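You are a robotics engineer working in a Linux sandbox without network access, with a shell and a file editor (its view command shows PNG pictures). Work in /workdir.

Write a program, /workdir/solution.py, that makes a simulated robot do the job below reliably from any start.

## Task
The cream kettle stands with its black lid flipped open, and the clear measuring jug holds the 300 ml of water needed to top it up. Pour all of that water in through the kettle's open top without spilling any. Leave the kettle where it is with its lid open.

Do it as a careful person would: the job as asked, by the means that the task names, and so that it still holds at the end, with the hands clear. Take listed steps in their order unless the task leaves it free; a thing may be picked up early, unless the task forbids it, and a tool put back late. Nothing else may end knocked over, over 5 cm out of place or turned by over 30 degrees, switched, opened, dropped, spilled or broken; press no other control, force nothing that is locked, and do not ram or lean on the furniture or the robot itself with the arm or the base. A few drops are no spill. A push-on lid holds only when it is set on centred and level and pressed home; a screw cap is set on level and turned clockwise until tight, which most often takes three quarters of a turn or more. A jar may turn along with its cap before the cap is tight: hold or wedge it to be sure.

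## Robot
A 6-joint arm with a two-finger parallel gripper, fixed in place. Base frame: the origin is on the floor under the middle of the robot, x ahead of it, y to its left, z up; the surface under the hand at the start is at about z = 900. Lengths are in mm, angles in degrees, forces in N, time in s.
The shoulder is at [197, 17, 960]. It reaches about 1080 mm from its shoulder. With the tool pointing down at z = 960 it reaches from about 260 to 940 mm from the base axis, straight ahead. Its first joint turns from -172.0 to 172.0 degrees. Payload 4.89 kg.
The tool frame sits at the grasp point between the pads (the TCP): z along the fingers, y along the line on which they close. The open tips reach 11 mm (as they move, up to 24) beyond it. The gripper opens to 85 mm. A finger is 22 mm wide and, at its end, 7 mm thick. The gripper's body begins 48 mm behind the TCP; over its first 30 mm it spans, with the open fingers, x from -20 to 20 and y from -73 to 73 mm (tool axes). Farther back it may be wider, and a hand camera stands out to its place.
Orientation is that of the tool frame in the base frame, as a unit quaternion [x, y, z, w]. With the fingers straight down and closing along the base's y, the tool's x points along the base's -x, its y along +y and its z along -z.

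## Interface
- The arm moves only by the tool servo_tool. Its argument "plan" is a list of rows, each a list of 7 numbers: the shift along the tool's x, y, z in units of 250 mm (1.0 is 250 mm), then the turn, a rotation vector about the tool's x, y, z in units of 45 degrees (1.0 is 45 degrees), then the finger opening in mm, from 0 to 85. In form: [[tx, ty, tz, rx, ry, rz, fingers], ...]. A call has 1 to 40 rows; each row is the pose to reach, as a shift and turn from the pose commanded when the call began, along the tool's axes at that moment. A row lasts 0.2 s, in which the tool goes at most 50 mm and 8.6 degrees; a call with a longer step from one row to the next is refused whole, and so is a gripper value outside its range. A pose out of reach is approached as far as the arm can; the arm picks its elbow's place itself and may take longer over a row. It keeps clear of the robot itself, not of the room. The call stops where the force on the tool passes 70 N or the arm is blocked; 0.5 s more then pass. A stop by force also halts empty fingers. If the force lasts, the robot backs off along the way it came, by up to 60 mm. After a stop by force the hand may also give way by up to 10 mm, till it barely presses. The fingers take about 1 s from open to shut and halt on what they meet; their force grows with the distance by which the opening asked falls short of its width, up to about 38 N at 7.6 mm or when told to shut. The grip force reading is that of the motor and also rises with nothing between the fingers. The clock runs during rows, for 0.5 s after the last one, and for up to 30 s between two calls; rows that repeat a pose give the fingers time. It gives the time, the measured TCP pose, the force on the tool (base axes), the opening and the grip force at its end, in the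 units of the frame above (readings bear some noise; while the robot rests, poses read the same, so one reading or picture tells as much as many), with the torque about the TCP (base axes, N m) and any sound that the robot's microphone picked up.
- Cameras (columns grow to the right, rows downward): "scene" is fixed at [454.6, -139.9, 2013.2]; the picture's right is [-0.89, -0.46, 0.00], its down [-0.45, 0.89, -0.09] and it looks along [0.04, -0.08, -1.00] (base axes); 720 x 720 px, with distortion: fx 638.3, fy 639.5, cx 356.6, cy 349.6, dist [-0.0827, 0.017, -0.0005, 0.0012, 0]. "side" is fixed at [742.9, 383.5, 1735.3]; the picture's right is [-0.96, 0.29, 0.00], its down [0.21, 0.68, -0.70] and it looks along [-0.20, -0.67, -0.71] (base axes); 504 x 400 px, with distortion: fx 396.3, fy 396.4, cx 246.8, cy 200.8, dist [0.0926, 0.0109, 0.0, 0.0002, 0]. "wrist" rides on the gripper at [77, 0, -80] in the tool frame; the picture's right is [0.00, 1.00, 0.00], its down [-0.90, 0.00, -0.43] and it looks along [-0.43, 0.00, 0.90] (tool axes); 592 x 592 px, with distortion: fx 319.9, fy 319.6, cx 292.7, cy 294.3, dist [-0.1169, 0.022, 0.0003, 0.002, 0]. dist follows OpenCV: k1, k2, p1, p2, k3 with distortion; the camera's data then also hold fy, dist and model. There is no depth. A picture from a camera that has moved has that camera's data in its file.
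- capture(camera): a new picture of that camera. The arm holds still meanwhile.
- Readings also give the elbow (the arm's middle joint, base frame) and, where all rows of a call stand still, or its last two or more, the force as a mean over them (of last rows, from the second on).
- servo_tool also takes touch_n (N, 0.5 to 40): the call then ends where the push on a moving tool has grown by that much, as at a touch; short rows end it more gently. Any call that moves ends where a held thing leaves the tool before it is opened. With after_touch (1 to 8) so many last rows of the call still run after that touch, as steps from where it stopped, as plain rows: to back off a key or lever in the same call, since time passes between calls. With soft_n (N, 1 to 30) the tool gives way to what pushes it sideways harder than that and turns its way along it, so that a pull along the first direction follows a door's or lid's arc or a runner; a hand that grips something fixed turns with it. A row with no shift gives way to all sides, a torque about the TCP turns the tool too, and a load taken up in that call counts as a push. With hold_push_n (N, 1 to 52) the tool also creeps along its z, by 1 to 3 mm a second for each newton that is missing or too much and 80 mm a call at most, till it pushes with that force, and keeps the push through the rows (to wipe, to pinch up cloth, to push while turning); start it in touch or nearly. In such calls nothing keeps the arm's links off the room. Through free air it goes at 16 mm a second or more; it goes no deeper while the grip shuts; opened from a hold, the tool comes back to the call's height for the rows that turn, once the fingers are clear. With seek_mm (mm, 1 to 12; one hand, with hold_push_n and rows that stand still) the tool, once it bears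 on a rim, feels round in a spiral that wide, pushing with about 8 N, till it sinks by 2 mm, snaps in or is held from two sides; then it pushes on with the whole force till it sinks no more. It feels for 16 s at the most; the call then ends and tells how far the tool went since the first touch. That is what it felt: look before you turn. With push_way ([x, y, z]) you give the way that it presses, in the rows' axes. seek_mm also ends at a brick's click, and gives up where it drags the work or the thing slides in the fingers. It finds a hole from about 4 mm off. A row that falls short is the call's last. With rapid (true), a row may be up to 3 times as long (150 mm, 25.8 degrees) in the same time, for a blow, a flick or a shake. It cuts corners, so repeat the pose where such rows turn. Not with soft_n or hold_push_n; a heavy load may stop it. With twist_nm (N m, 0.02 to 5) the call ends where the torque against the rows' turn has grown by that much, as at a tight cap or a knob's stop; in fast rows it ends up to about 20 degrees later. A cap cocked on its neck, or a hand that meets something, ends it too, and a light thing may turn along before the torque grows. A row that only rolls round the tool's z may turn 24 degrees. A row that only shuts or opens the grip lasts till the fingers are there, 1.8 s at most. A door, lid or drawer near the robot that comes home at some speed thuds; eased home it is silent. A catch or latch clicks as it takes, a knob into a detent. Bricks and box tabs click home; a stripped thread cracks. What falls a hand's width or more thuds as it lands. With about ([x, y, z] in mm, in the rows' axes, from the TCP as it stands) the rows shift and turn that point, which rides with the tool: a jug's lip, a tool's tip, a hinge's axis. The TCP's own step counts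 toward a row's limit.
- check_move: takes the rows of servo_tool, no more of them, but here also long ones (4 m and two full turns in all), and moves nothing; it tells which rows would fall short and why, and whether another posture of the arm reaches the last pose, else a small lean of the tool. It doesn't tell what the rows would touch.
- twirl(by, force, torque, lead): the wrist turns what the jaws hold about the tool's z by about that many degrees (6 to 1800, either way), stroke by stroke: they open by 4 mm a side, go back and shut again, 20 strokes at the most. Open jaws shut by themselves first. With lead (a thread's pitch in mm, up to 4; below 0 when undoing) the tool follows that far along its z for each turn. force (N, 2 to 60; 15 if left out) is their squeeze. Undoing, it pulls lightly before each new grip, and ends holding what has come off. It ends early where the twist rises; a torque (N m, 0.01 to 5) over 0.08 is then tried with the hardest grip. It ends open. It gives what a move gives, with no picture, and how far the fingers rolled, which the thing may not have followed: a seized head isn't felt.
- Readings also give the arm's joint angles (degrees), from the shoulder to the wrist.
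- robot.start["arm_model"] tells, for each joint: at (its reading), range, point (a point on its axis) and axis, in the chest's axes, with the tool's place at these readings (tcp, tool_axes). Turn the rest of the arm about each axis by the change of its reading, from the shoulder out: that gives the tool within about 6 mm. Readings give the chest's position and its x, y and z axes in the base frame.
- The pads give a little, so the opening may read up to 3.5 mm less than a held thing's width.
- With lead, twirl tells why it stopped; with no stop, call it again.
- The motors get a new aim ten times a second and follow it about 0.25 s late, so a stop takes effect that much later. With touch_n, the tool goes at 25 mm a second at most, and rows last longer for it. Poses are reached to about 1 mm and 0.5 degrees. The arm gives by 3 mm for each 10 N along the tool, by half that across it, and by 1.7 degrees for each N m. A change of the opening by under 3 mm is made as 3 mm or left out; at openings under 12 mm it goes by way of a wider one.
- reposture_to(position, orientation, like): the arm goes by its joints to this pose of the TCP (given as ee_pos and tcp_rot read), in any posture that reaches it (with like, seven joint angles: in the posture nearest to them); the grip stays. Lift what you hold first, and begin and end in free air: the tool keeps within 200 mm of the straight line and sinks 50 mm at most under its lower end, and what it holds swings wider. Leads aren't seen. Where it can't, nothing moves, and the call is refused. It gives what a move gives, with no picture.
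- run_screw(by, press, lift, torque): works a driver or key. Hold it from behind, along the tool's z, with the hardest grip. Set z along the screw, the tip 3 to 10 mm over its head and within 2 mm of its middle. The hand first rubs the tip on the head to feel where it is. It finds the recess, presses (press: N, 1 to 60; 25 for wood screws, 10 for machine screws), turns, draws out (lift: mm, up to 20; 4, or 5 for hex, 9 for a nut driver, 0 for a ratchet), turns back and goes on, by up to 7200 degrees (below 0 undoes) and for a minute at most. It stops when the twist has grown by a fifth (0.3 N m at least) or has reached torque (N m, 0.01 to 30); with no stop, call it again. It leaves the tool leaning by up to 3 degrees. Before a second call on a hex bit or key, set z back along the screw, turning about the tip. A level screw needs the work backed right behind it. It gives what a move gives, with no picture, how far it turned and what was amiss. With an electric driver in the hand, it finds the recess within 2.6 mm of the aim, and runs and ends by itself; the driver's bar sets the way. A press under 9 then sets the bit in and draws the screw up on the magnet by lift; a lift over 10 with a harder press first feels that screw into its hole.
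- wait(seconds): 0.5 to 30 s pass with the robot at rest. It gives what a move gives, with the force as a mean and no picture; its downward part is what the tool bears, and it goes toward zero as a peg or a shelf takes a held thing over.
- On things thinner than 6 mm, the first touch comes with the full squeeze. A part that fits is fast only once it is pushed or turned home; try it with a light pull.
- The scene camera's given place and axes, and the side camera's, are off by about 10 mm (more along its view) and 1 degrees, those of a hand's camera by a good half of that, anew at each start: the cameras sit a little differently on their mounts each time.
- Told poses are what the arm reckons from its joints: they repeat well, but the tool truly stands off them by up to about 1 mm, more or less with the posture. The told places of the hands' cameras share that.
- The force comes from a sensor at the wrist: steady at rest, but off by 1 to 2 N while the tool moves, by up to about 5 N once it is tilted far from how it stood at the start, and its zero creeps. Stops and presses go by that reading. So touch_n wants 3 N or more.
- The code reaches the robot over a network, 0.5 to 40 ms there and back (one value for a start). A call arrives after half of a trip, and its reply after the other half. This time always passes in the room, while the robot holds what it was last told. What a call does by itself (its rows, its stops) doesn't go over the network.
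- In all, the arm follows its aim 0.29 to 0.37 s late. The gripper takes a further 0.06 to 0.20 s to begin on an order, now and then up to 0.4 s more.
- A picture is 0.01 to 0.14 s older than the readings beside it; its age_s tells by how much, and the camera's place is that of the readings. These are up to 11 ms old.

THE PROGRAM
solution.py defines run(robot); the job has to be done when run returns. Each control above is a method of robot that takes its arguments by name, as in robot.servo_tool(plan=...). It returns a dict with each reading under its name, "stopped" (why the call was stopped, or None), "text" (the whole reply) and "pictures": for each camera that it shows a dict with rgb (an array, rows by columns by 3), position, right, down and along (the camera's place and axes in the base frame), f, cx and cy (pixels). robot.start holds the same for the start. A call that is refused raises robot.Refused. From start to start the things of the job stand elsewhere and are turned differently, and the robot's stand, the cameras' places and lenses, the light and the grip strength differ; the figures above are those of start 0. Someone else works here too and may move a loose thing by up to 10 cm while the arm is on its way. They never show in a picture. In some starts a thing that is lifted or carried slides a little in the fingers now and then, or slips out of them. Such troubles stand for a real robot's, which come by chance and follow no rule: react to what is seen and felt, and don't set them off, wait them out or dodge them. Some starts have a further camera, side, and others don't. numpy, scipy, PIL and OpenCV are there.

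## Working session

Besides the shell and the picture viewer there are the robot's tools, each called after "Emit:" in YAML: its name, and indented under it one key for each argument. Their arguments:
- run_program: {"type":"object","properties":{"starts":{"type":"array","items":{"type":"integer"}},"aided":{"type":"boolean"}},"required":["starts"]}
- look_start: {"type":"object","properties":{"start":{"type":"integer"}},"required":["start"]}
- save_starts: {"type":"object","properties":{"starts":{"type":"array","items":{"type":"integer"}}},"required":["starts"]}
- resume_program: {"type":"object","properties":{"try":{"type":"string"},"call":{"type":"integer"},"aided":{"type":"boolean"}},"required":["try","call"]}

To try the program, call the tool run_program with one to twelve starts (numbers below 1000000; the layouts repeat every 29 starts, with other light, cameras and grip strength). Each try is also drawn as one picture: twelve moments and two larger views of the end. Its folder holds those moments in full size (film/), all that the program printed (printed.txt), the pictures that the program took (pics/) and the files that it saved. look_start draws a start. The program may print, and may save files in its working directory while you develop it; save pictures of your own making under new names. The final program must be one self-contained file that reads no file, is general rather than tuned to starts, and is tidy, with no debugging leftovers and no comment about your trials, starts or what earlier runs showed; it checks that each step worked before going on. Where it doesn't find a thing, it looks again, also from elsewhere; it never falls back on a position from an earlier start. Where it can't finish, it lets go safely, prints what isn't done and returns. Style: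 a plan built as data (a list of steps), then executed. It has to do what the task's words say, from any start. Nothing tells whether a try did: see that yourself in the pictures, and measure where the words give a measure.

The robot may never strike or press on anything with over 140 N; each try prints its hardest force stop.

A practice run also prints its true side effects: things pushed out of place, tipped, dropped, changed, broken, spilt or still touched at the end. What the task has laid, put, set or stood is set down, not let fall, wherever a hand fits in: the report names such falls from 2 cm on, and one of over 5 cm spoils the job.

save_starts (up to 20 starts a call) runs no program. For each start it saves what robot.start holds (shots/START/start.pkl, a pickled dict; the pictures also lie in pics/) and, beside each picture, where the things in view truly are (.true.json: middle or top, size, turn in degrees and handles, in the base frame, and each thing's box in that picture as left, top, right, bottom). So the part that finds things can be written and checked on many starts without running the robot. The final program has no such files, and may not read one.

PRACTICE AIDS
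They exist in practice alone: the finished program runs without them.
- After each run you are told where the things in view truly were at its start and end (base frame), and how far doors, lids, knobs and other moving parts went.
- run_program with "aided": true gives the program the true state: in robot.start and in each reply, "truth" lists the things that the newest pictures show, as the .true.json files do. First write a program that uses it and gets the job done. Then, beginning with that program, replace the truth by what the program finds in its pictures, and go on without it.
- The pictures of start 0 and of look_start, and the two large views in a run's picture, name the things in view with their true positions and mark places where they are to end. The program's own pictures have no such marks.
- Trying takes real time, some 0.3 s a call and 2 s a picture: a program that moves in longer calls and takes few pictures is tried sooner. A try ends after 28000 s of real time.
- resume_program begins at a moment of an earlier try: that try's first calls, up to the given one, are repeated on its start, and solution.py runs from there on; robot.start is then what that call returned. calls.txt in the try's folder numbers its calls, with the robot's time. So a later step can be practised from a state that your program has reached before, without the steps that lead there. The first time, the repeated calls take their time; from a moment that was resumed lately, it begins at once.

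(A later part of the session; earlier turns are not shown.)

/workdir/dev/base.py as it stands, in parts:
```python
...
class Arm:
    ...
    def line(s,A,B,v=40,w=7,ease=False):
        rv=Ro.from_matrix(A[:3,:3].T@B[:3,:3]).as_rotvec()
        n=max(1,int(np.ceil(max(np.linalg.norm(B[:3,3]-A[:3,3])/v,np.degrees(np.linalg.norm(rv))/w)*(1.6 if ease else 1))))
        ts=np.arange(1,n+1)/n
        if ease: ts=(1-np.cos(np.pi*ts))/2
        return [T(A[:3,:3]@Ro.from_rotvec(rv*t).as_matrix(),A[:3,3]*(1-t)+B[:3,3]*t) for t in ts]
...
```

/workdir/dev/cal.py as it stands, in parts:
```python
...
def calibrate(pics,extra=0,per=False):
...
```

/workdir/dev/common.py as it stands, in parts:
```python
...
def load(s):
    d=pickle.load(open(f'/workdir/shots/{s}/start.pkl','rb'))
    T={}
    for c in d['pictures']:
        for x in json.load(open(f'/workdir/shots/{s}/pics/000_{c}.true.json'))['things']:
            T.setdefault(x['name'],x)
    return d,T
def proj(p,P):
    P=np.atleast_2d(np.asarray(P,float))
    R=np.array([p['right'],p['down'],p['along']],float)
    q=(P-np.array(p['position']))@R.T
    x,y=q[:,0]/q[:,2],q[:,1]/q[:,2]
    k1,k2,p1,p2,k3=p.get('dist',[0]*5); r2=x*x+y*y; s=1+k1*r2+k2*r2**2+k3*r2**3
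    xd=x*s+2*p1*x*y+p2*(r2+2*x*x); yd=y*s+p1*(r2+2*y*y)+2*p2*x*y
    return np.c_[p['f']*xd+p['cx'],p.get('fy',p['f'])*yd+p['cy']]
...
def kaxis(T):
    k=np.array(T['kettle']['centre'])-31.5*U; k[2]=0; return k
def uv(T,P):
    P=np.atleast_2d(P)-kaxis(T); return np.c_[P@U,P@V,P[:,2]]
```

```bash
cd /workdir/dev; cat list.py; python - <<'E'
from common import *
np.set_printoptions(precision=0,suppress=True,linewidth=200)
for s in range(29):
    d,T=load(s); j=T['measuring jug']; h=np.array([np.cos(np.radians(j['yaw'])),np.sin(np.radians(j['yaw'])),0])
    c=np.array(j['centre'])-14.3*h
    print(s,'k',kaxis(T)[:2],'jug uv',uv(T,c)[0,:2],'Y',round(j['yaw']),'rel u',round((j['yaw']-45+180)%360-180),'base',uv(T,[60,0,0])[0,:2],' '.join(f"{n[:6]}{uv(T,t['centre'])[0,:2]}" for n,t in T.items() if n not in('kettle','measuring jug') and 'centre' in t))
E
```

```text
import pickle,json,glob,os,numpy as np
for s in sorted(int(x) for x in os.listdir('shots')):
    d=pickle.load(open(f'shots/{s}/start.pkl','rb'))
    T={}
    for c in d['pictures']:
        for x in json.load(open(f'shots/{s}/pics/000_{c}.true.json'))['things']:
            if 'size' not in x and s<12: print(x)
            T.setdefault(x['name'],x)
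    j=T.get('measuring jug',{});k=T.get('kettle',{})
    print(s,len(d['pictures']),np.round(d['ee_pos']),'J',j.get('centre'),j.get('yaw'),j.get('size'),'K',k.get('centre'),k.get('yaw'), 'cam',np.round(d['pictures']['scene']['position']), list(T))
0 k [ 772. -218.] jug uv [  51. -205.] Y 52 rel u 7 base [-349. -658.] mug[-400. -270.]
1 k [ 702. -218.] jug uv [  45. -218.] Y 139 rel u 94 base [-299. -608.] mug[-401. -271.] lid[-362.   59.]
2 k [ 809. -110.] jug uv [  12. -330.] Y -44 rel u -89 base [-451. -607.] mug[-399. -269.] bag of[-217.   62.]
3 k [ 823. -257.] jug uv [  50. -253.] Y -35 rel u -80 base [-357. -721.] mug[-399. -269.]
4 k [ 829. -263.] jug uv [  85. -334.] Y -114 rel u -159 base [-357. -730.] bag of[-174.  -10.] mug[-270. -270.]
5 k [ 801. -235.] jug uv [  43. -238.] Y -65 rel u -110 base [-357. -690.] 
6 k [ 789. -293.] jug uv [  50. -298.] Y -135 rel u -180 base [-308. -723.] mug[-140. -269.]
7 k [ 851. -210.] jug uv [  91. -319.] Y -106 rel u -151 base [-410. -708.] 
8 k [ 671. -249.] jug uv [  81. -294.] Y -120 rel u -165 base [-256. -608.] mug[-271. -270.] bag of[-122.   62.] kettle[53. -1.]
9 k [ 729. -234.] jug uv [  41. -262.] Y 100 rel u 55 base [-307. -639.] mug[-140. -270.] kettle[53. -1.]
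10 k [ 775. -209.] jug uv [  30. -207.] Y 59 rel u 14 base [-357. -653.] bag of[-174.   16.] mug[-270. -270.]
11 k [ 779. -211.] jug uv [  77. -273.] Y -51 rel u -96 base [-359. -658.] mug[-140. -269.]
12 k [ 771. -219.] jug uv [  46. -221.] Y 134 rel u 89 base [-348. -658.] mug[-270. -270.]
13 k [ 700. -290.] jug uv [  64. -238.] Y -46 rel u -91 base [-247. -658.] mug[-140. -270.] kettle[53. -1.]
14 k [ 732. -237.] jug uv [  23. -294.] Y 142 rel u 97 base [-307. -643.] bag of[-174.   27.] mug[-270. -270.] tea ti[ 7. 37.]
15 k [ 755. -164.] jug uv [-210.  -89.] Y -112 rel u -157 base [-375. -607.] mug[-140. -269.] kettle[54. -0.]
16 k [ 757. -191.] jug uv [  72. -261.] Y 39 rel u -6 base [-357. -628.] mug[-400. -270.]
17 k [ 810. -244.] jug uv [  98. -256.] Y -47 rel u -92 base [-357. -703.] mug[-400. -270.] lid[-420.   15.] bag of[-174.   17.]
18 k [ 787. -274.] jug uv [  57. -290.] Y -140 rel u 175 base [-320. -708.] mug[-398. -270.]
19 k [ 746. -174.] jug uv [  24. -270.] Y -42 rel u -87 base [-362. -608.] mug[-140. -270.]
20 k [ 707. -213.] jug uv [  48. -230.] Y 143 rel u 98 base [-306. -608.] 
21 k [ 779. -284.] jug uv [  22. -330.] Y -37 rel u -82 base [-307. -709.] 
22 k [ 824. -329.] jug uv [ -15. -172.] Y 135 rel u 90 base [-307. -773.] mug[-269. -271.]
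23 k [ 794. -196.] jug uv [ 100. -243.] Y 136 rel u 91 base [-380. -658.] mug[-140. -270.]
24 k [ 753. -307.] jug uv [  62. -239.] Y -84 rel u -129 base [-273. -707.] mug[-140. -269.]
25 k [ 799. -162.] jug uv [  78. -357.] Y -63 rel u -108 base [-408. -637.] 
26 k [ 845. -145.] jug uv [ 106. -259.] Y -49 rel u -94 base [-452. -658.] mug[-140. -269.]
27 k [ 717. -151.] jug uv [  61. -222.] Y 170 rel u 125 base [-357. -571.] bag of[-174.   98.] kettle[53. -1.] mug[-270. -270.]
28 k [ 787. -274.] jug uv [ 113. -264.] Y 133 rel u 88 base [-320. -708.] 
```

```bash
cd /workdir/dev; cat > v1.py <<'E'
import sys
from common import *
def jugT(j):
    a=np.radians(j['yaw']); h=np.array([np.cos(a),np.sin(a),0]); c=np.array(j['centre'])-14.3*h; c[2]=900
    return c,h
rows=[]
for s in sys.argv[1:]:
    L=pickle.load(open(f'../runs/009_start{s}/log.pkl','rb'))
    j=[x for l in L for x in l['truth'] if x['name']=='measuring jug'][0]
    c,h=jugT(j); row=[]
    for l in L[3:6]:
        p=l['pic']; u=proj(p,c+[0,0,90])[0].astype(int)
        im=p['rgb'][u[1]-110:u[1]+110,u[0]-110:u[0]+110]
        f=cv2.GaussianBlur(im.astype(np.float32),(0,0),.8)
        ch=(f[...,0]-f[...,2])/(f.sum(2)+30)
        g=np.clip(ch*1200,0,255).astype(np.uint8)
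        row+=[im[...,::-1],np.dstack([g]*3)]
    rows.append(np.hstack(row))
cv2.imwrite('/tmp/a.png',cv2.resize(np.vstack(rows),None,fx=1.5,fy=1.5,interpolation=cv2.INTER_CUBIC))
E
python v1.py 0 2 20 22
```

```text
(no output)
```

View /tmp/a.png

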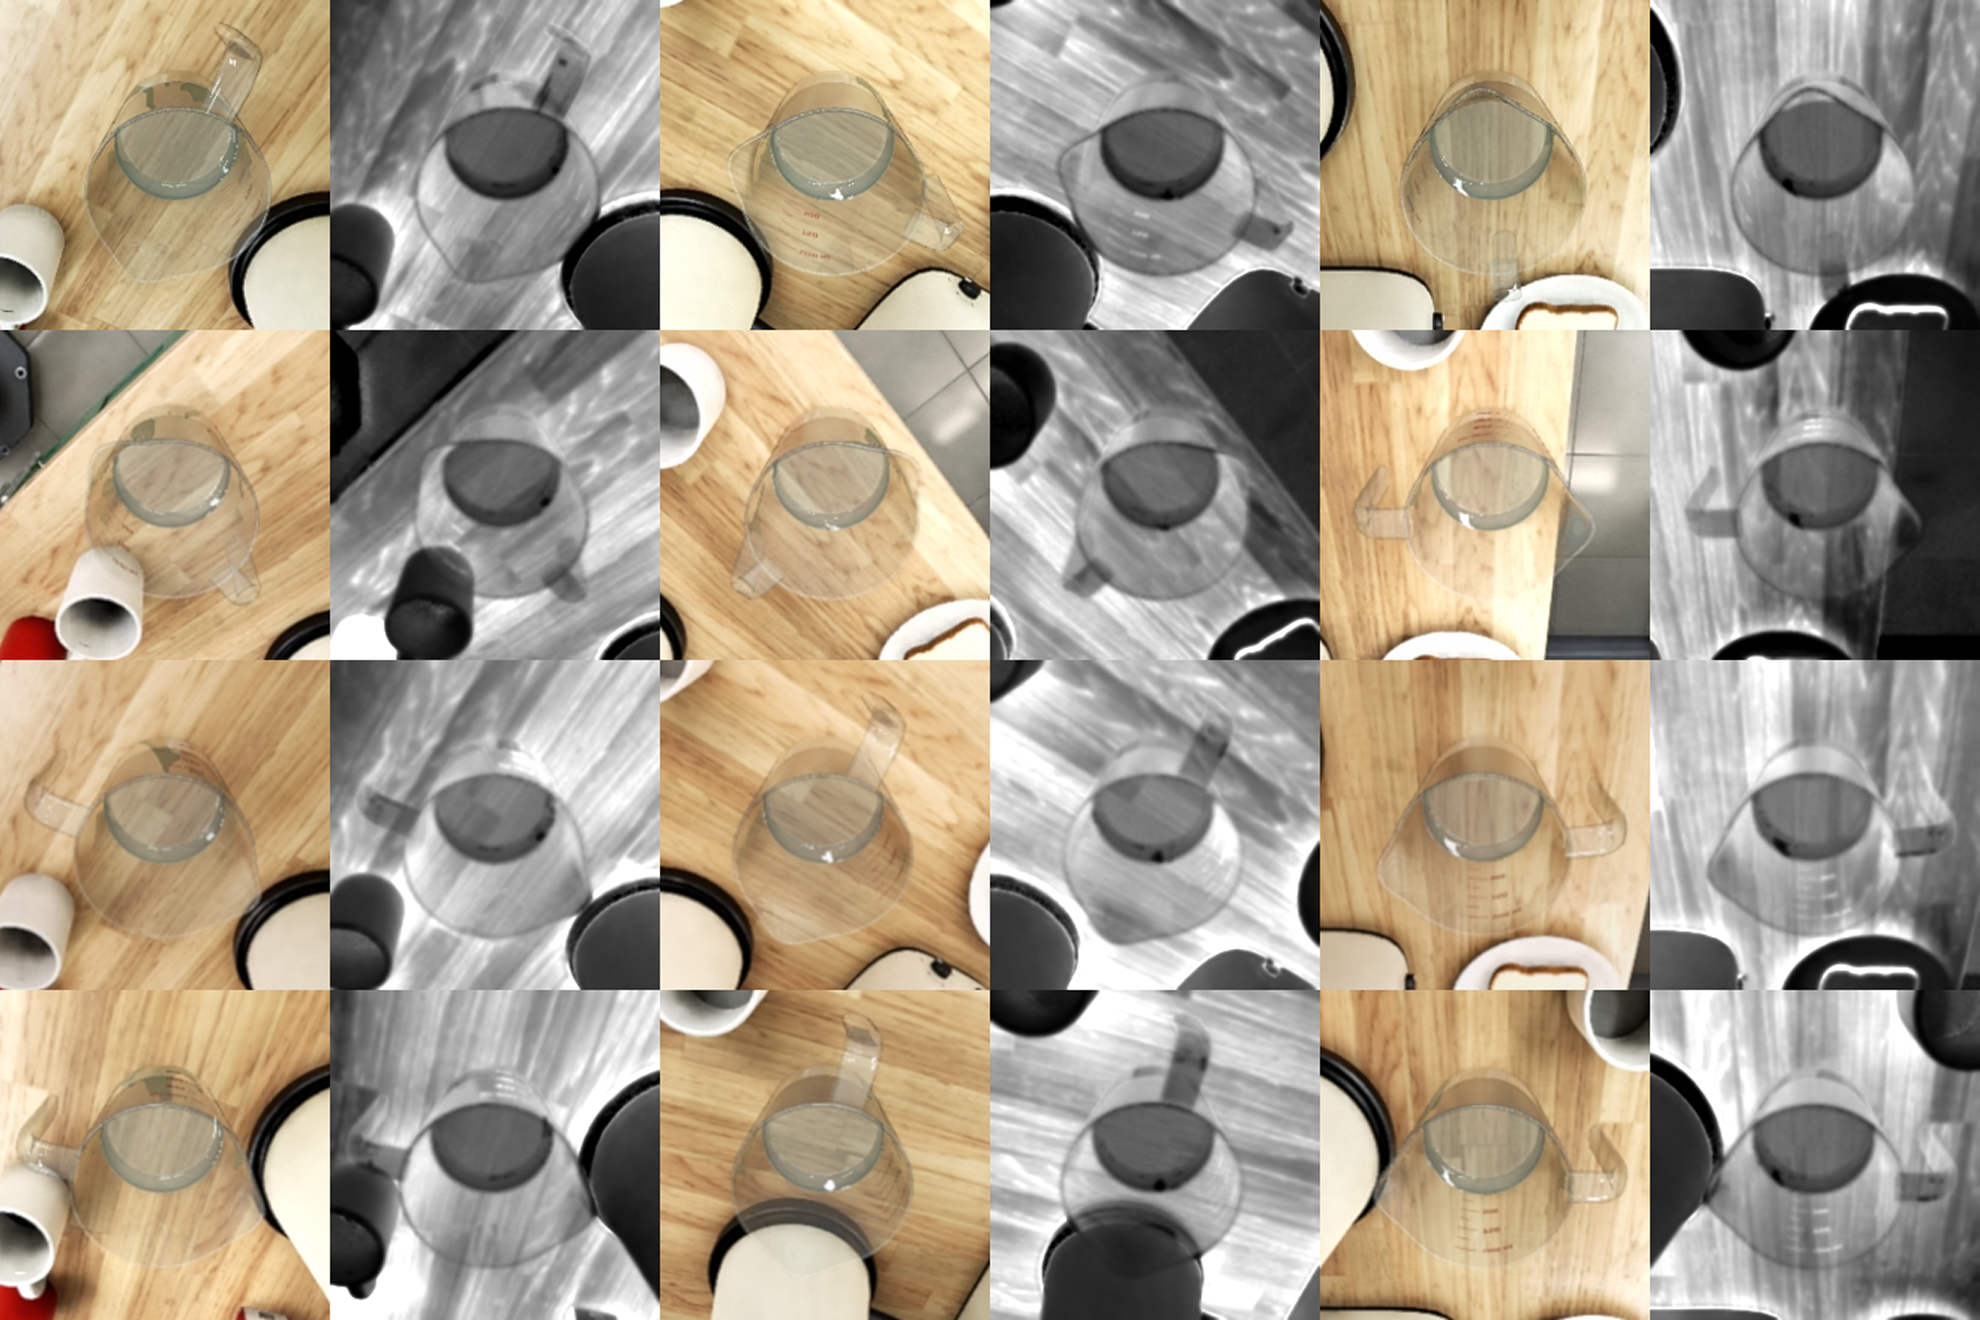

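```bash
cd /workdir/dev; cat > v2.py <<'E'
import sys
from common import *
def jugT(j):
    a=np.radians(j['yaw']); h=np.array([np.cos(a),np.sin(a),0]); c=np.array(j['centre'])-14.3*h; c[2]=900
    return c,h
rows=[]
for s in sys.argv[1:]:
    L=pickle.load(open(f'../runs/009_start{s}/log.pkl','rb'))
    j=[x for l in L for x in l['truth'] if x['name']=='measuring jug'][0]
    c,h=jugT(j); row=[]
    for l in L[3:6]:
        p=l['pic']; u=proj(p,c+[0,0,90])[0].astype(int)
        im=p['rgb']
        f=cv2.GaussianBlur(im.astype(np.float32),(0,0),.9)
        ch=(f[...,0]-f[...,2])/(f.sum(2)+30)
        wood=(ch>.09)&(f[...,1]>f[...,2])&(f[...,1]>.62*f[...,0])&(f[...,0]>90)
        core=cv2.erode(wood.astype(np.uint8),np.ones((15,15)))>0
        lg=np.log(f+10)
        hp=lg-cv2.GaussianBlur(lg,(0,0),4)
        X=hp[core]
        y=X[:,2]-X[:,0]; k=np.linalg.lstsq(X[:,[1]],y,rcond=None)[0]
        print(s,k,y.std(),(y-X[:,[1]]@k).std())
        g1=lg[...,2]-lg[...,0]; g2=g1-k[0]*lg[...,1]
        for g in (g1,g2):
            g=g[u[1]-110:u[1]+110,u[0]-110:u[0]+110]; g=np.clip((g-np.median(g))*400+100,0,255).astype(np.uint8)
            row.append(np.dstack([g]*3))
    rows.append(np.hstack(row))
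cv2.imwrite('/tmp/a.png',cv2.resize(np.vstack(rows),None,fx=1.5,fy=1.5,interpolation=cv2.INTER_CUBIC))
E
python v2.py 0 2 20 27
```

```text
0 [0.5975568] 0.026590468 0.012826578
0 [0.6218928] 0.026858939 0.011554132
0 [0.5969458] 0.02625565 0.010712885
2 [0.62385845] 0.025504204 0.011715441
2 [0.6446584] 0.02588616 0.010584857
2 [0.6179533] 0.026338559 0.011321789
20 [0.641499] 0.024825804 0.01246386
20 [0.6907529] 0.02497624 0.010796059
20 [0.6621529] 0.025123179 0.010475431
27 [0.51921916] 0.024713147 0.014779551
27 [0.5829745] 0.024384586 0.0134898
27 [0.5704072] 0.024387762 0.013401764
```

View /tmp/a.png

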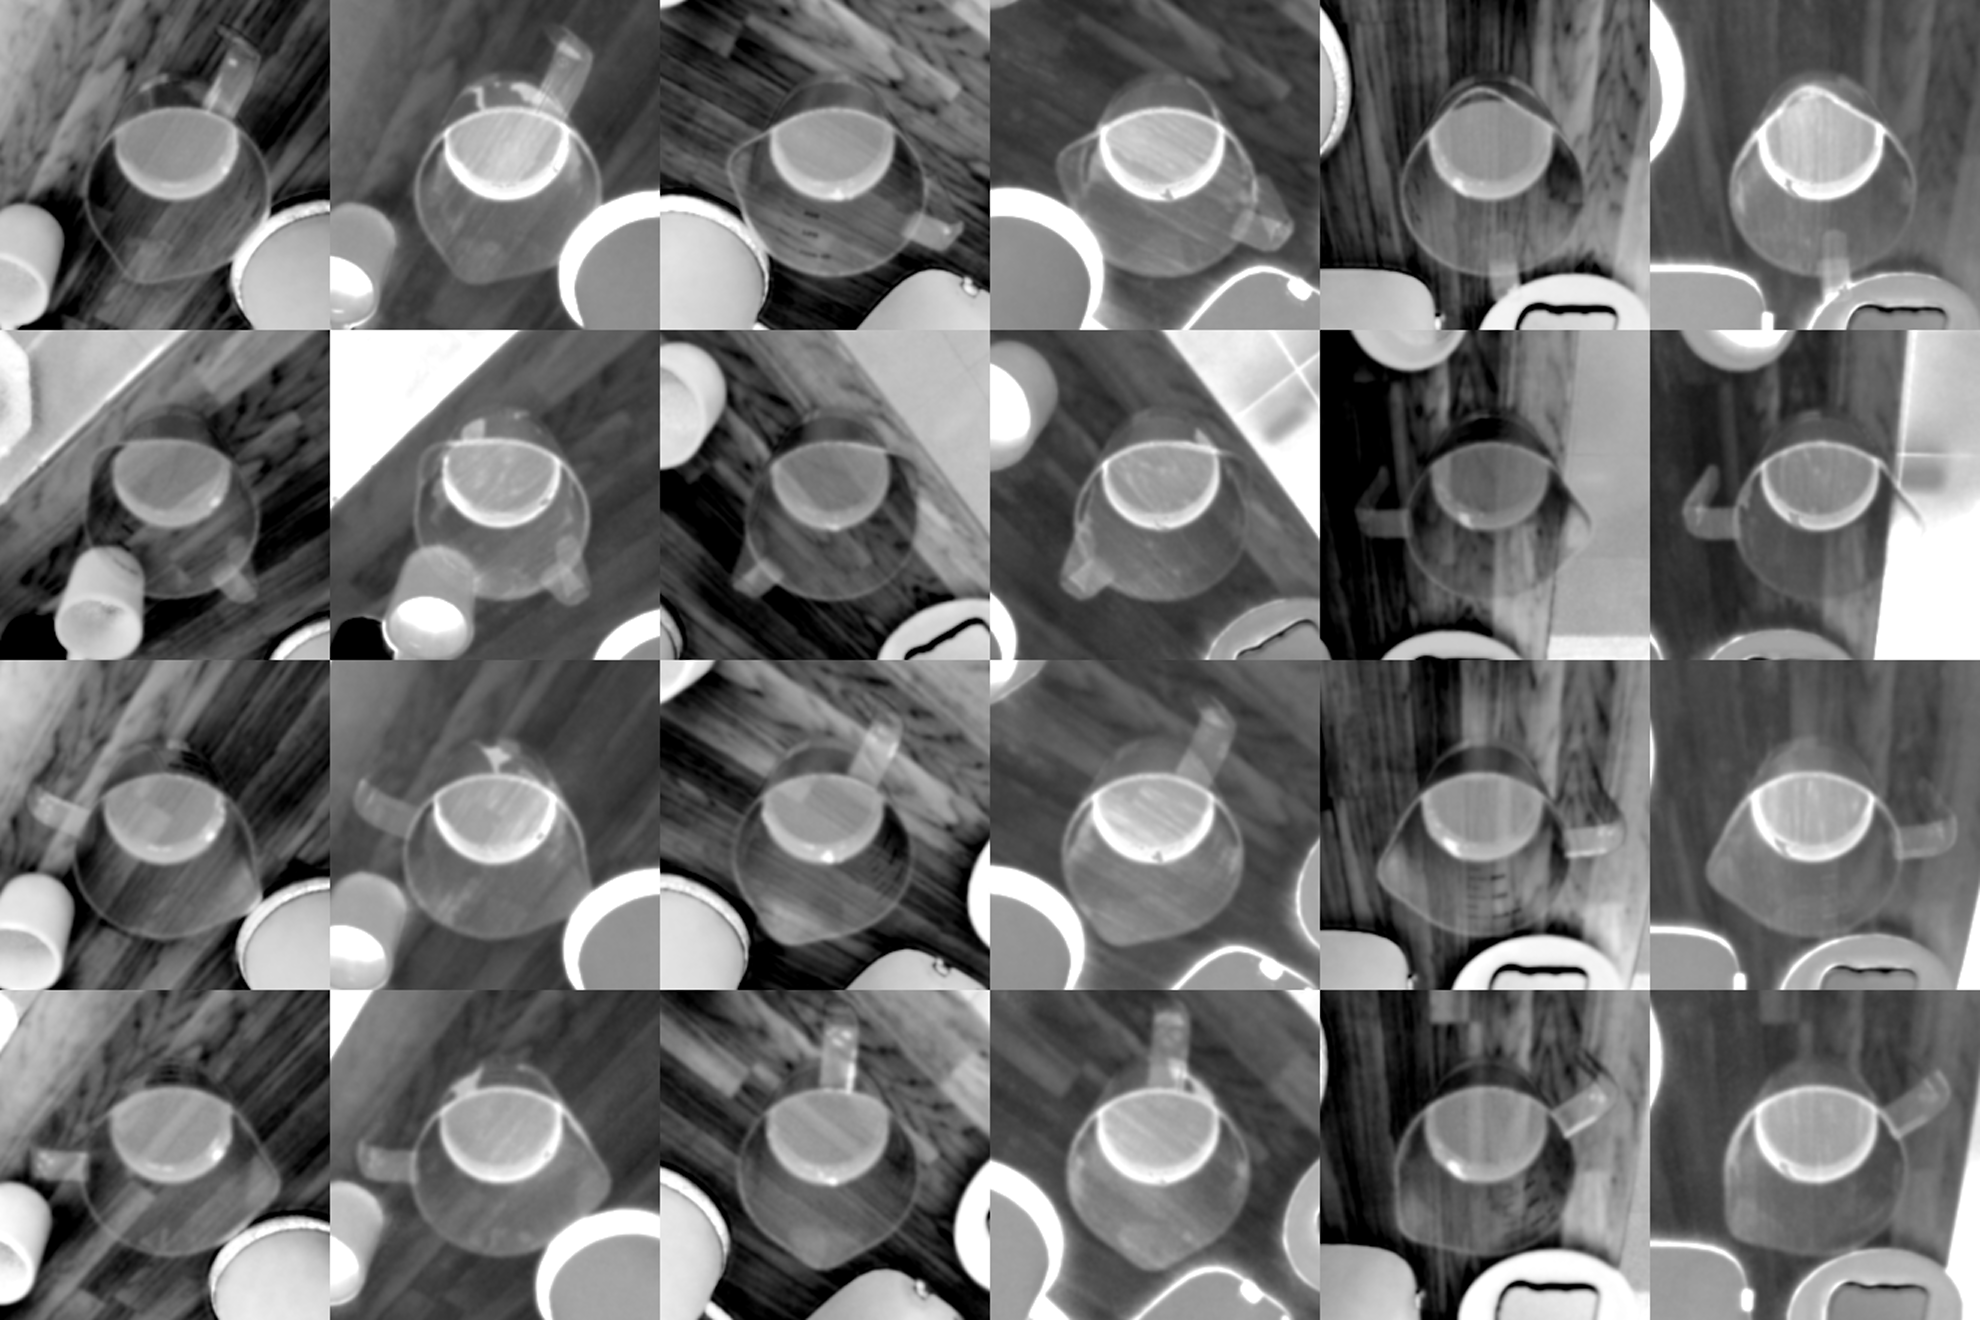

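```bash
cd /workdir; python - <<'E'
import pickle,numpy as np,cv2,glob
ims=[]
for d in ['runs/006_start1','runs/004_start6','runs/008_start35']:
    L=pickle.load(open(d+'/log.pkl','rb')); print(d,[(l['name'],l['cam']) for l in L])
L=[l for l in pickle.load(open('runs/006_start1/log.pkl','rb')) if l['cam']=='wrist']
for l in L[:7]:
    im=l['pic']['rgb']; lg=np.log(cv2.GaussianBlur(im.astype(np.float32),(0,0),.9)+10)
    g=lg[...,2]-lg[...,0]-.6*lg[...,1]; g=np.clip((g+3.75)*250,0,255).astype(np.uint8)
    a=np.ascontiguousarray(im[...,::-1]); cv2.putText(a,l['name'],(5,20),0,.7,(0,255,255),2)
    ims+=[a,np.dstack([g]*3)]
while len(ims)%4: ims.append(ims[0]*0)
cv2.imwrite('/tmp/a.png',cv2.resize(np.vstack([np.hstack(ims[i:i+4]) for i in range(0,len(ims),4)]),None,fx=.8,fy=.8,interpolation=cv2.INTER_AREA))
E
```

```text
runs/006_start1 [('j', 'scene'), ('j', 'scene'), ('j', 'scene'), ('j', 'scene'), ('held', 'wrist'), ('j', 'scene'), ('j', 'scene'), ('pre', 'wrist'), ('shut', 'wrist'), ('up', 'wrist'), ('over', 'scene'), ('over', 'wrist'), ('t', 'side'), ('t', 'scene'), ('t', 'side'), ('t', 'scene'), ('end', 'wrist'), ('back', 'wrist')]
runs/004_start6 [('pre', 'wrist'), ('in', 'wrist'), ('in', 'side'), ('shut', 'wrist'), ('up', 'wrist'), ('over', 'scene'), ('over', 'wrist'), ('t', 'side'), ('t', 'scene'), ('t', 'side'), ('t', 'scene'), ('t', 'side'), ('t', 'scene'), ('t', 'side'), ('t', 'scene'), ('end', 'wrist')]
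runs/008_start35 [('shut', 'wrist'), ('lift', 'wrist'), ('ev', 'wrist'), ('ev', 'scene')]
```

View /tmp/a.png

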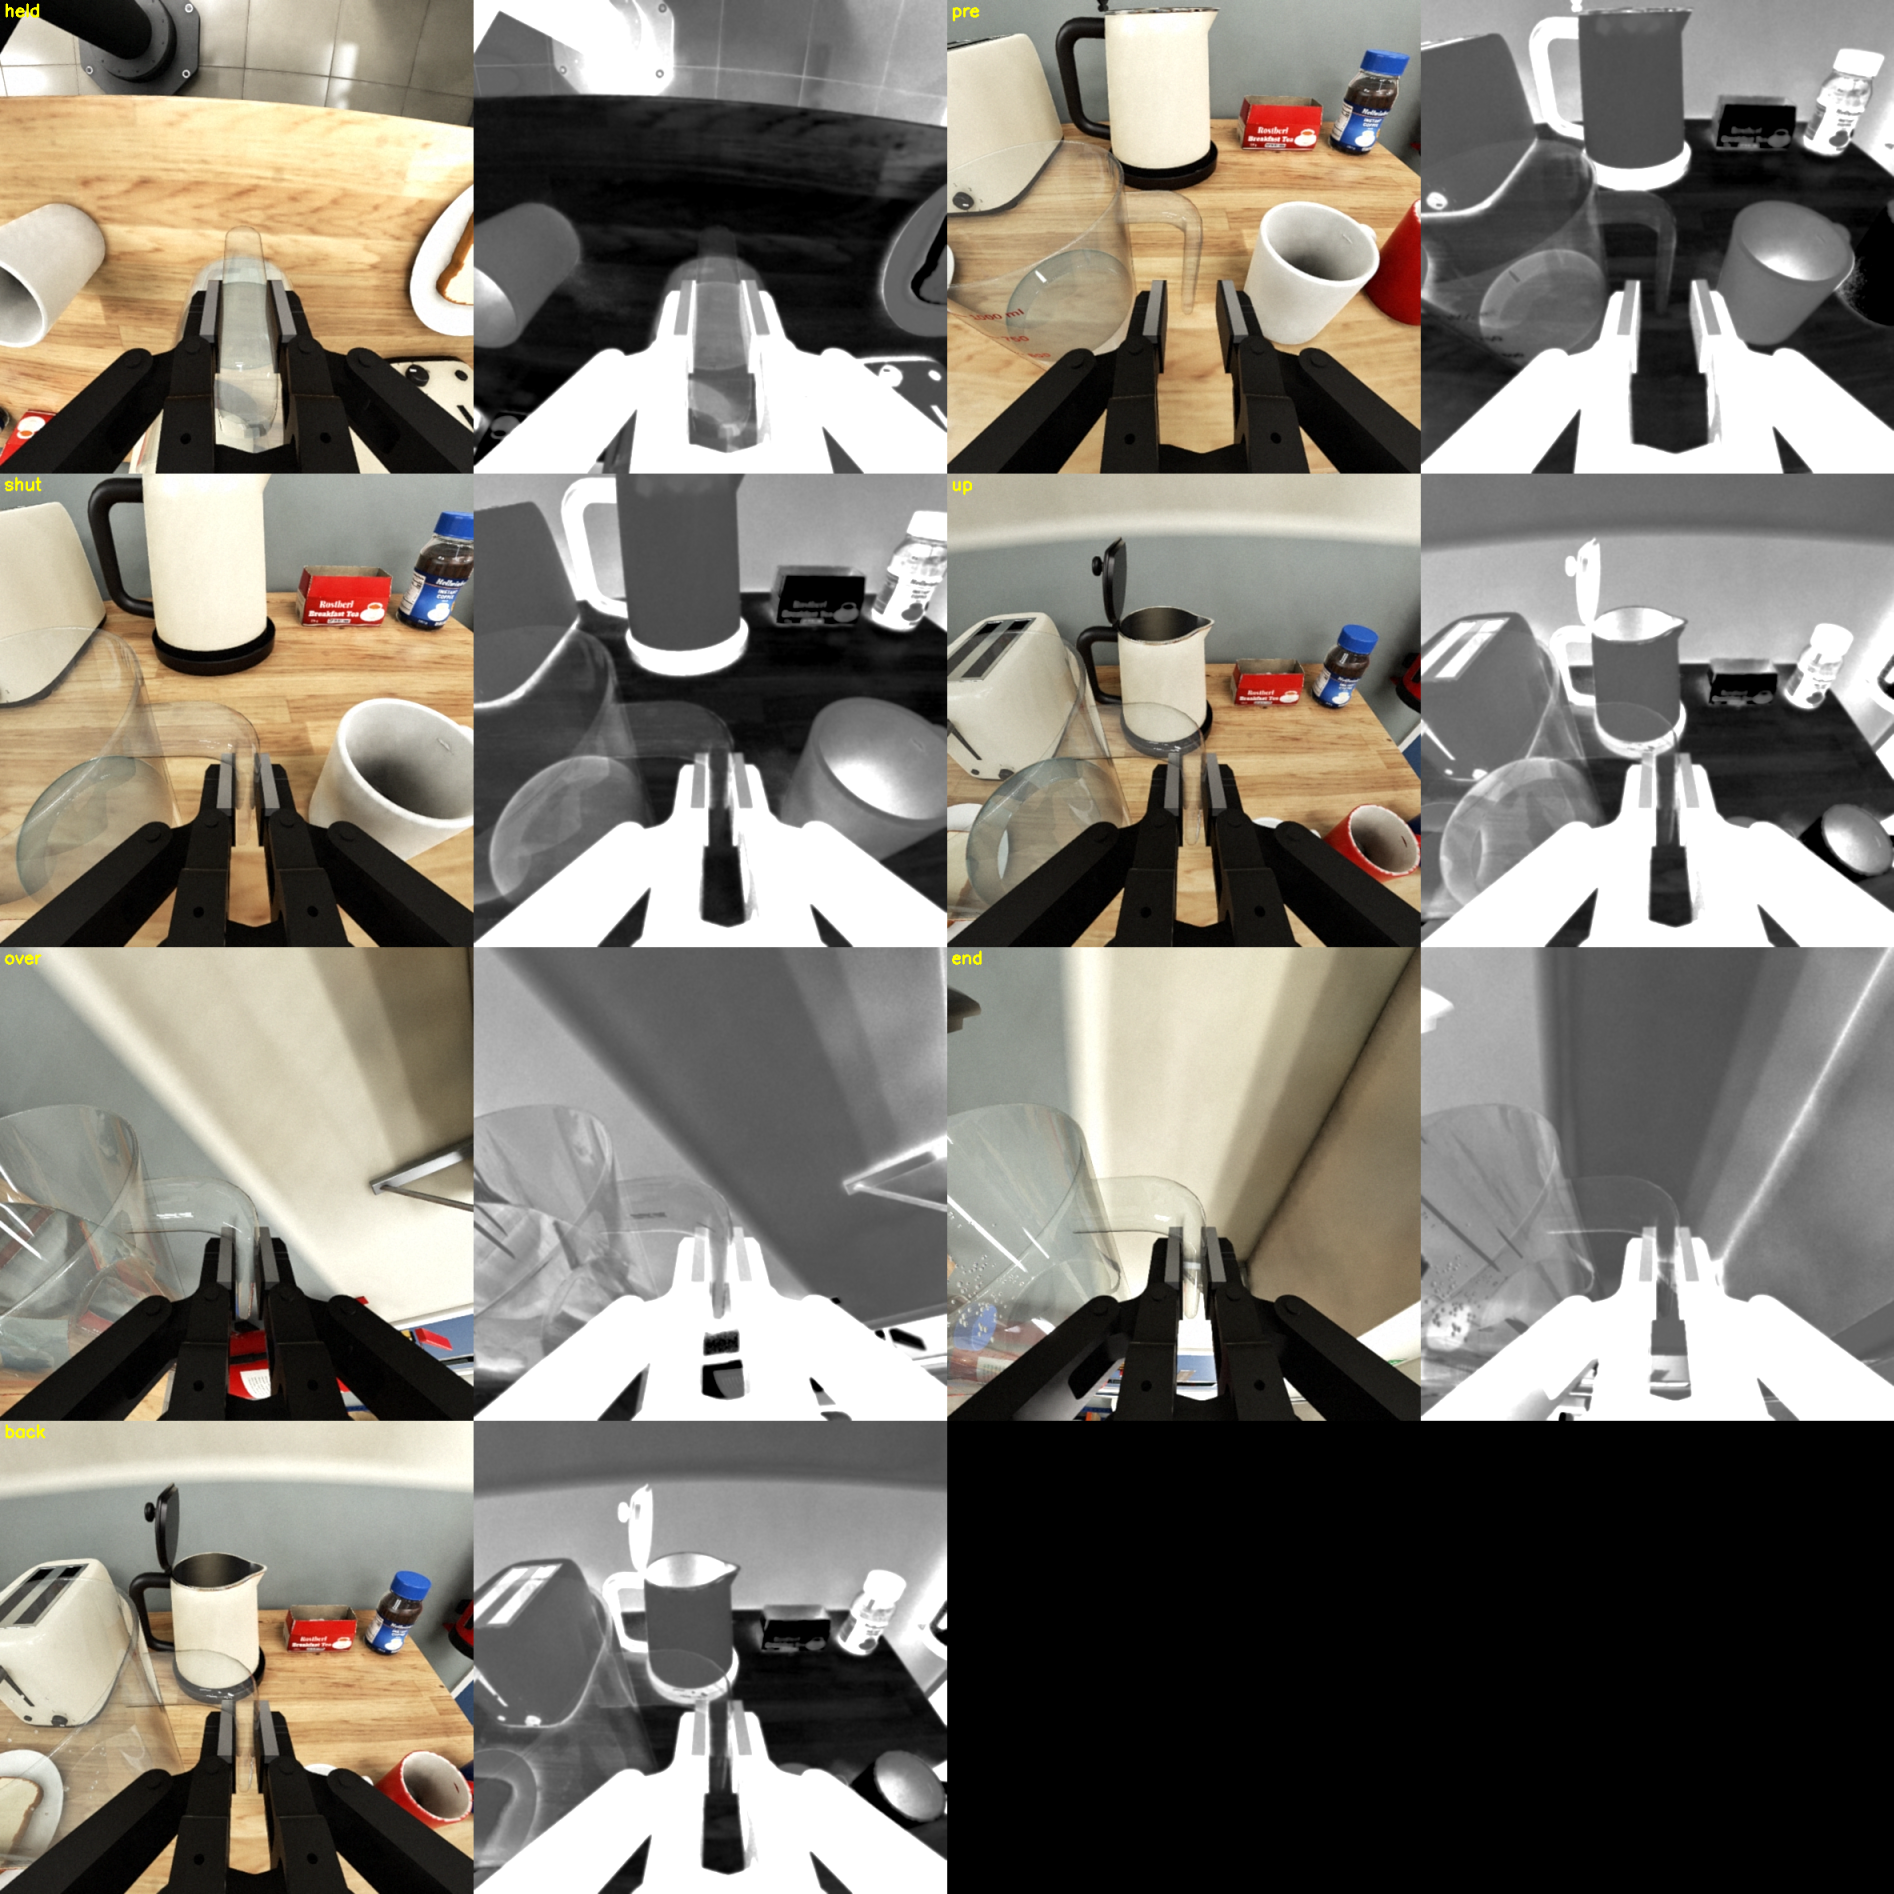

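```bash
cd /workdir/dev; cat > v3.py <<'E'
import glob
from cal import *
D={}
for d in sorted(glob.glob('../runs/009*')):
    L=pickle.load(open(d+'/log.pkl','rb')); pics=[l['pic'] for l in L]
    t=time.time(); calibrate(pics[:3]); t=time.time()-t; q=calibrate(pics); print(d,t)
    T={}
    for l in L:
        for x in l['truth']: T.setdefault(x['name'],x)
    D[int(d.split('start')[1])]=dict(pics=q,raw=pics,truth=T,tools=[l['tool'] for l in L])
pickle.dump(D,open('/tmp/D.pkl','wb'))
E
python v3.py
```

```text
n 294 x [ -4.5   -2.77   7.46   0.38   0.23  -0.29 900.77] med 0.21760754086011502
n 2809 x [ -4.7   -3.34   8.74   0.37   0.22  -0.23 900.32] med 0.30709392342309627
../runs/009_start0 0.40140676498413086
n 376 x [ -0.71   1.65  -0.45  -0.42  -0.44   0.31 900.05] med 0.31414634368422867
n 2171 x [ -0.81   1.16   0.47  -0.37  -0.42   0.31 900.45] med 0.33307213644127387
../runs/009_start11 0.3638577461242676
n 425 x [  2.47   0.44   0.46  -0.5    0.    -0.02 900.98] med 0.3555760150059655
n 3114 x [  0.38   0.63   0.03  -0.43  -0.14  -0.04 902.89] med 0.4221621582329078
../runs/009_start13 0.38896751403808594
n 311 x [  3.37   5.37 -13.58   0.05  -0.49  -0.47 899.93] med 0.3583528606746711
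n 2612 x [  2.99   4.7  -13.66   0.11  -0.51  -0.44 900.75] med 0.4176904459693844
../runs/009_start15 0.42996907234191895
n 481 x [ -1.96   3.06 -10.26  -0.02  -0.08   0.34 900.29] med 0.25062047480176375
n 3052 x [ -3.35   2.94  -9.99  -0.01  -0.19   0.36 900.16] med 0.28126455878449974
../runs/009_start2 0.4423708915710449
n 282 x [  3.68  -4.7    1.7    0.2    0.25  -0.22 900.19] med 0.2657282839746813
n 2738 x [  3.08  -4.3    1.08   0.25   0.22  -0.26 901.42] med 0.2935194467517306
../runs/009_start20 0.41693925857543945
n 537 x [  5.25  -4.29   3.48   0.1    0.25  -0.2  901.46] med 0.18285721090447282
n 2440 x [  5.1   -5.14   4.27   0.17   0.28  -0.2  901.33] med 0.2541722511912212
../runs/009_start22 0.42380309104919434
n 141 x [  3.21  -7.79  -6.05   0.2    0.08   0.07 900.05] med 0.3698375024917766
n 1394 x [  3.63  -6.4   -6.77   0.2    0.15   0.05 902.14] med 0.40567366589505127
../runs/009_start25 0.40555238723754883
n 429 x [ -3.81  -1.88  -0.17  -0.05   0.4   -0.17 900.78] med 0.22275755257041396
n 2369 x [ -3.6   -2.03   0.19  -0.03   0.44  -0.17 901.5 ] med 0.23963239914512258
../runs/009_start26 0.4681262969970703
n 383 x [ -2.49   6.79   5.97  -0.16   0.1   -0.32 899.67] med 0.39294462793591833
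n 2446 x [ -2.     6.1    5.83  -0.04   0.14  -0.33 901.  ] med 0.3932573821726919
../runs/009_start27 0.42717981338500977
n 403 x [ -0.97  -1.35 -11.12  -0.3    0.07   0.05 899.85] med 0.28155839470262833
n 2477 x [ -0.09  -1.17 -11.34  -0.25   0.16   0.03 901.02] med 0.2872523266254632
../runs/009_start5 0.5086636543273926
n 670 x [  0.48   4.4    6.13   0.01  -0.46   0.81 900.37] med 0.2535525779751424
n 3572 x [  1.11   4.26   5.66   0.08  -0.4    0.78 900.73] med 0.2616291065153149
../runs/009_start6 0.4694945812225342
```

```bash
cd /workdir/dev; cat > v4.py <<'E'
from common import *
D=pickle.load(open('/tmp/D.pkl','rb'))
def haze(im):
    lg=np.log(cv2.GaussianBlur(im.astype(np.float32),(0,0),.7)+10); return lg[...,2]-lg[...,0]-.6*lg[...,1]
def jugT(j):
    a=np.radians(j['yaw']); h=np.array([np.cos(a),np.sin(a),0]); c=np.array(j['centre'])-14.3*h; c[2]=900
    return c,np.c_[h,np.cross([0,0,1],h),[0,0,1]]
out=[]
def samp(img,p,P,sh):
    u=proj(p,P).astype(np.float32).reshape(*sh,2); return cv2.remap(img,u,None,cv2.INTER_LINEAR)
X,Y=np.meshgrid(np.arange(-100,120,.35),np.arange(-80,80,.35))
for z in (145,143,139,134,38,33):
    acc=[]
    for s,d in D.items():
        c,R=jugT(d['truth']['measuring jug'])
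        for p in d['pics'][3:6]:
            o=samp(haze(p['rgb']),p,np.c_[X.ravel(),Y.ravel(),np.full(X.size,z)]@R.T+c,X.shape); acc.append(o-np.median(o))
    m=np.median(acc,0); g=np.dstack([np.clip(m*(900 if z>100 else 400)+90,0,255).astype(np.uint8)]*3)
    for x in range(-100,120,10): cv2.line(g,(int((x+100)/.35),225),(int((x+100)/.35),232 if x%50 else 245),(0,0,255))
    for y in range(-80,80,10): cv2.line(g,(282,int((y+80)/.35)),(289 if y%50 else 300,int((y+80)/.35)),(0,0,255))
    cv2.putText(g,str(z),(5,20),0,.7,(0,255,255),2); out.append(g)
cv2.imwrite('/tmp/a.png',np.vstack([np.hstack(out[:3]),np.hstack(out[3:])]))
E
python v4.py
```

```text
(no output)
```

View /tmp/a.png

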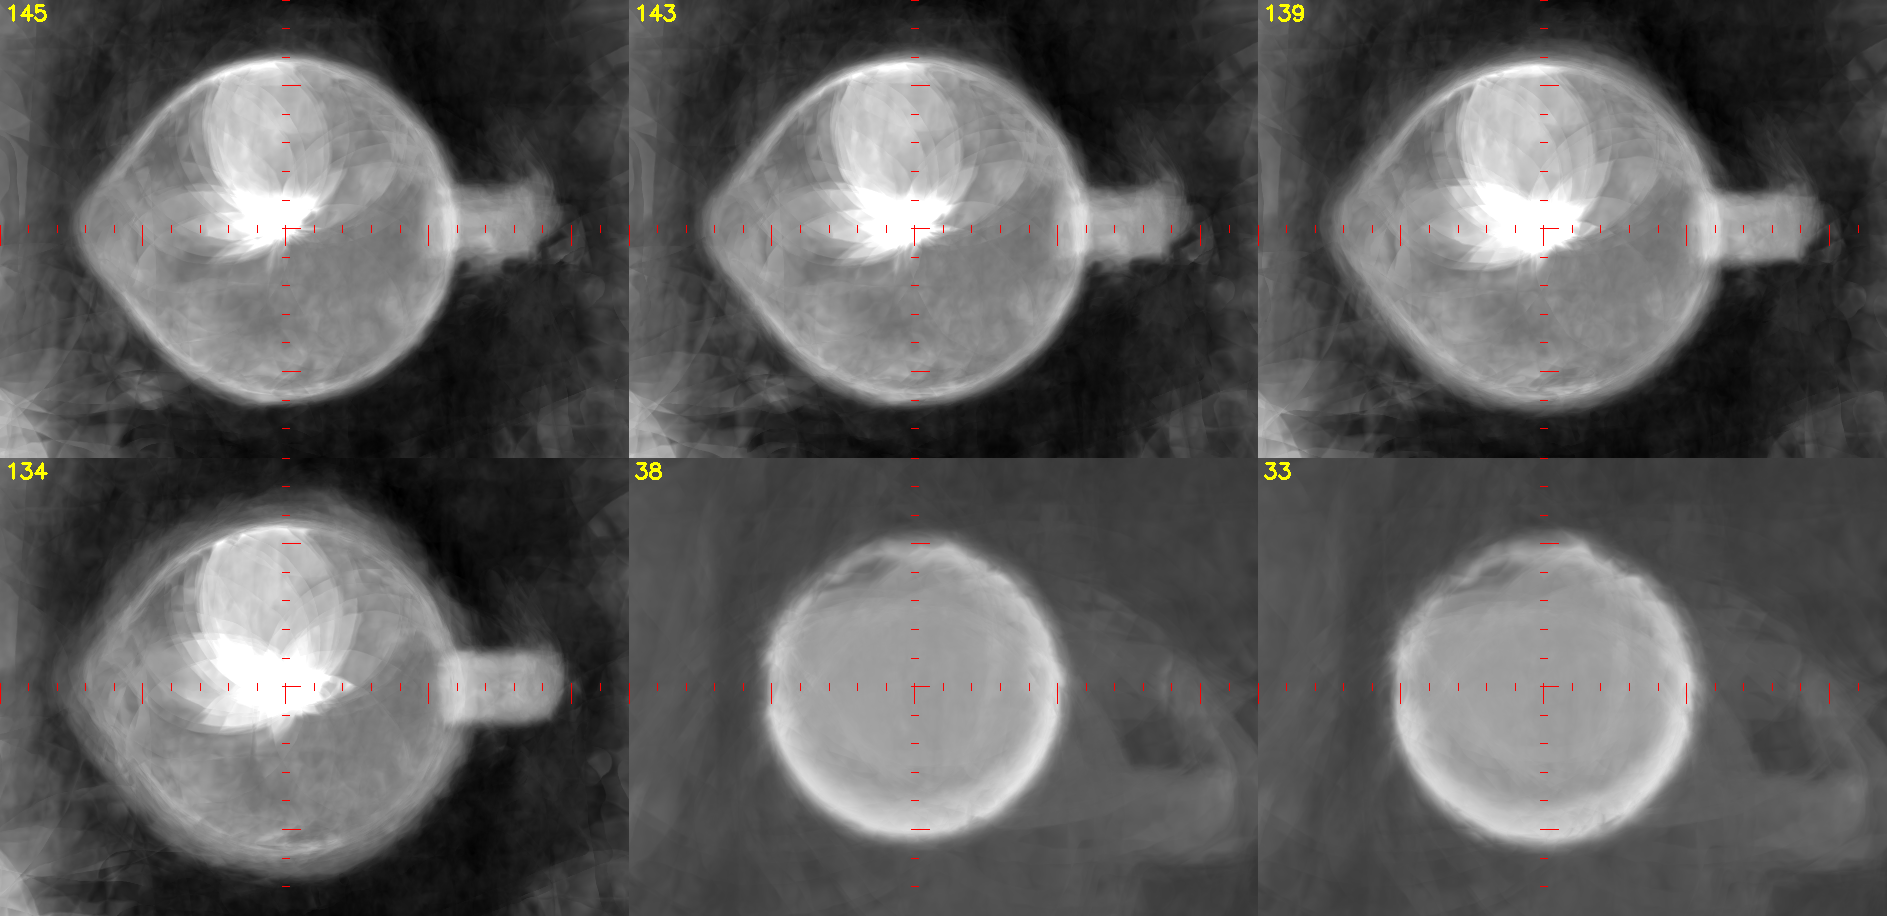

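```bash
cd /workdir/dev; cat > v5.py <<'E'
exec(open('v4.py').read().split('X,Y=')[0])
def grid(g,x0,y0,res,xs,ys,flip=False):
    for x in xs: cv2.line(g,(int((x-x0)/res),0),(int((x-x0)/res),g.shape[0]),(0,0,255) if x%50==0 else (90,90,160),1) if x%50==0 else cv2.line(g,(int((x-x0)/res),0),(int((x-x0)/res),8),(0,0,255))
    for y in ys: cv2.line(g,(0,int(abs(y-y0)/res)),(g.shape[1] if y%50==0 else 8,int(abs(y-y0)/res)),(0,0,255))
RK=np.c_[U,-V,[0,0,1]]
ims=[]
X,Y=np.meshgrid(np.arange(-100,150,.5),np.arange(-100,100,.5))
for z in (212,20):
    acc=[]
    for s,d in D.items():
        c=kaxis(d['truth'])+[0,0,900]
        for p in d['pics'][6:8]+d['pics'][1:3]: acc.append(samp(p['rgb'][...,::-1],p,np.c_[X.ravel(),Y.ravel(),np.full(X.size,z)]@RK.T+c,X.shape))
    g=np.mean(acc,0).astype(np.uint8); grid(g,-100,-100,.5,range(-100,150,10),range(-100,100,10)); ims.append(g)
A=np.vstack(ims)
X,Zz=np.meshgrid(np.arange(-100,150,.5),np.arange(370,-30,-.5)); acc=[]
for s,d in D.items():
    c=kaxis(d['truth'])+[0,0,900]
    for p in (d['pics'][7],d['pics'][2]): acc.append(samp(p['rgb'][...,::-1],p,np.c_[X.ravel(),0*X.ravel(),Zz.ravel()]@RK.T+c,X.shape))
B=np.mean(acc,0).astype(np.uint8); grid(B,-100,370,.5,range(-100,150,10),range(-30,370,10))
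X,Zz=np.meshgrid(np.arange(30,130,.2),np.arange(160,0,-.2)); acc=[]
for s,d in D.items():
    c,R=jugT(d['truth']['measuring jug'])
    for p in d['pics']:
        e=R.T@(p['position']-c-R@[90,0,100]); u=proj(p,c+R@[90,0,100])[0]
        if abs(e[1])/np.linalg.norm(e)>.45 and 30<u[0]<560 and 30<u[1]<340:
            o=samp(haze(p['rgb']),p,np.c_[X.ravel(),0*X.ravel(),Zz.ravel()]@R.T+c,X.shape); acc.append(o-np.median(o))
print(len(acc))
C=np.dstack([np.clip(np.median(acc,0)*1200+90,0,255).astype(np.uint8)]*3); grid(C,30,160,.2,range(30,130,10),range(0,160,10))
cv2.imwrite('/tmp/a.png',np.hstack([A,B,C]))
E
python v5.py
```

```text
15
```

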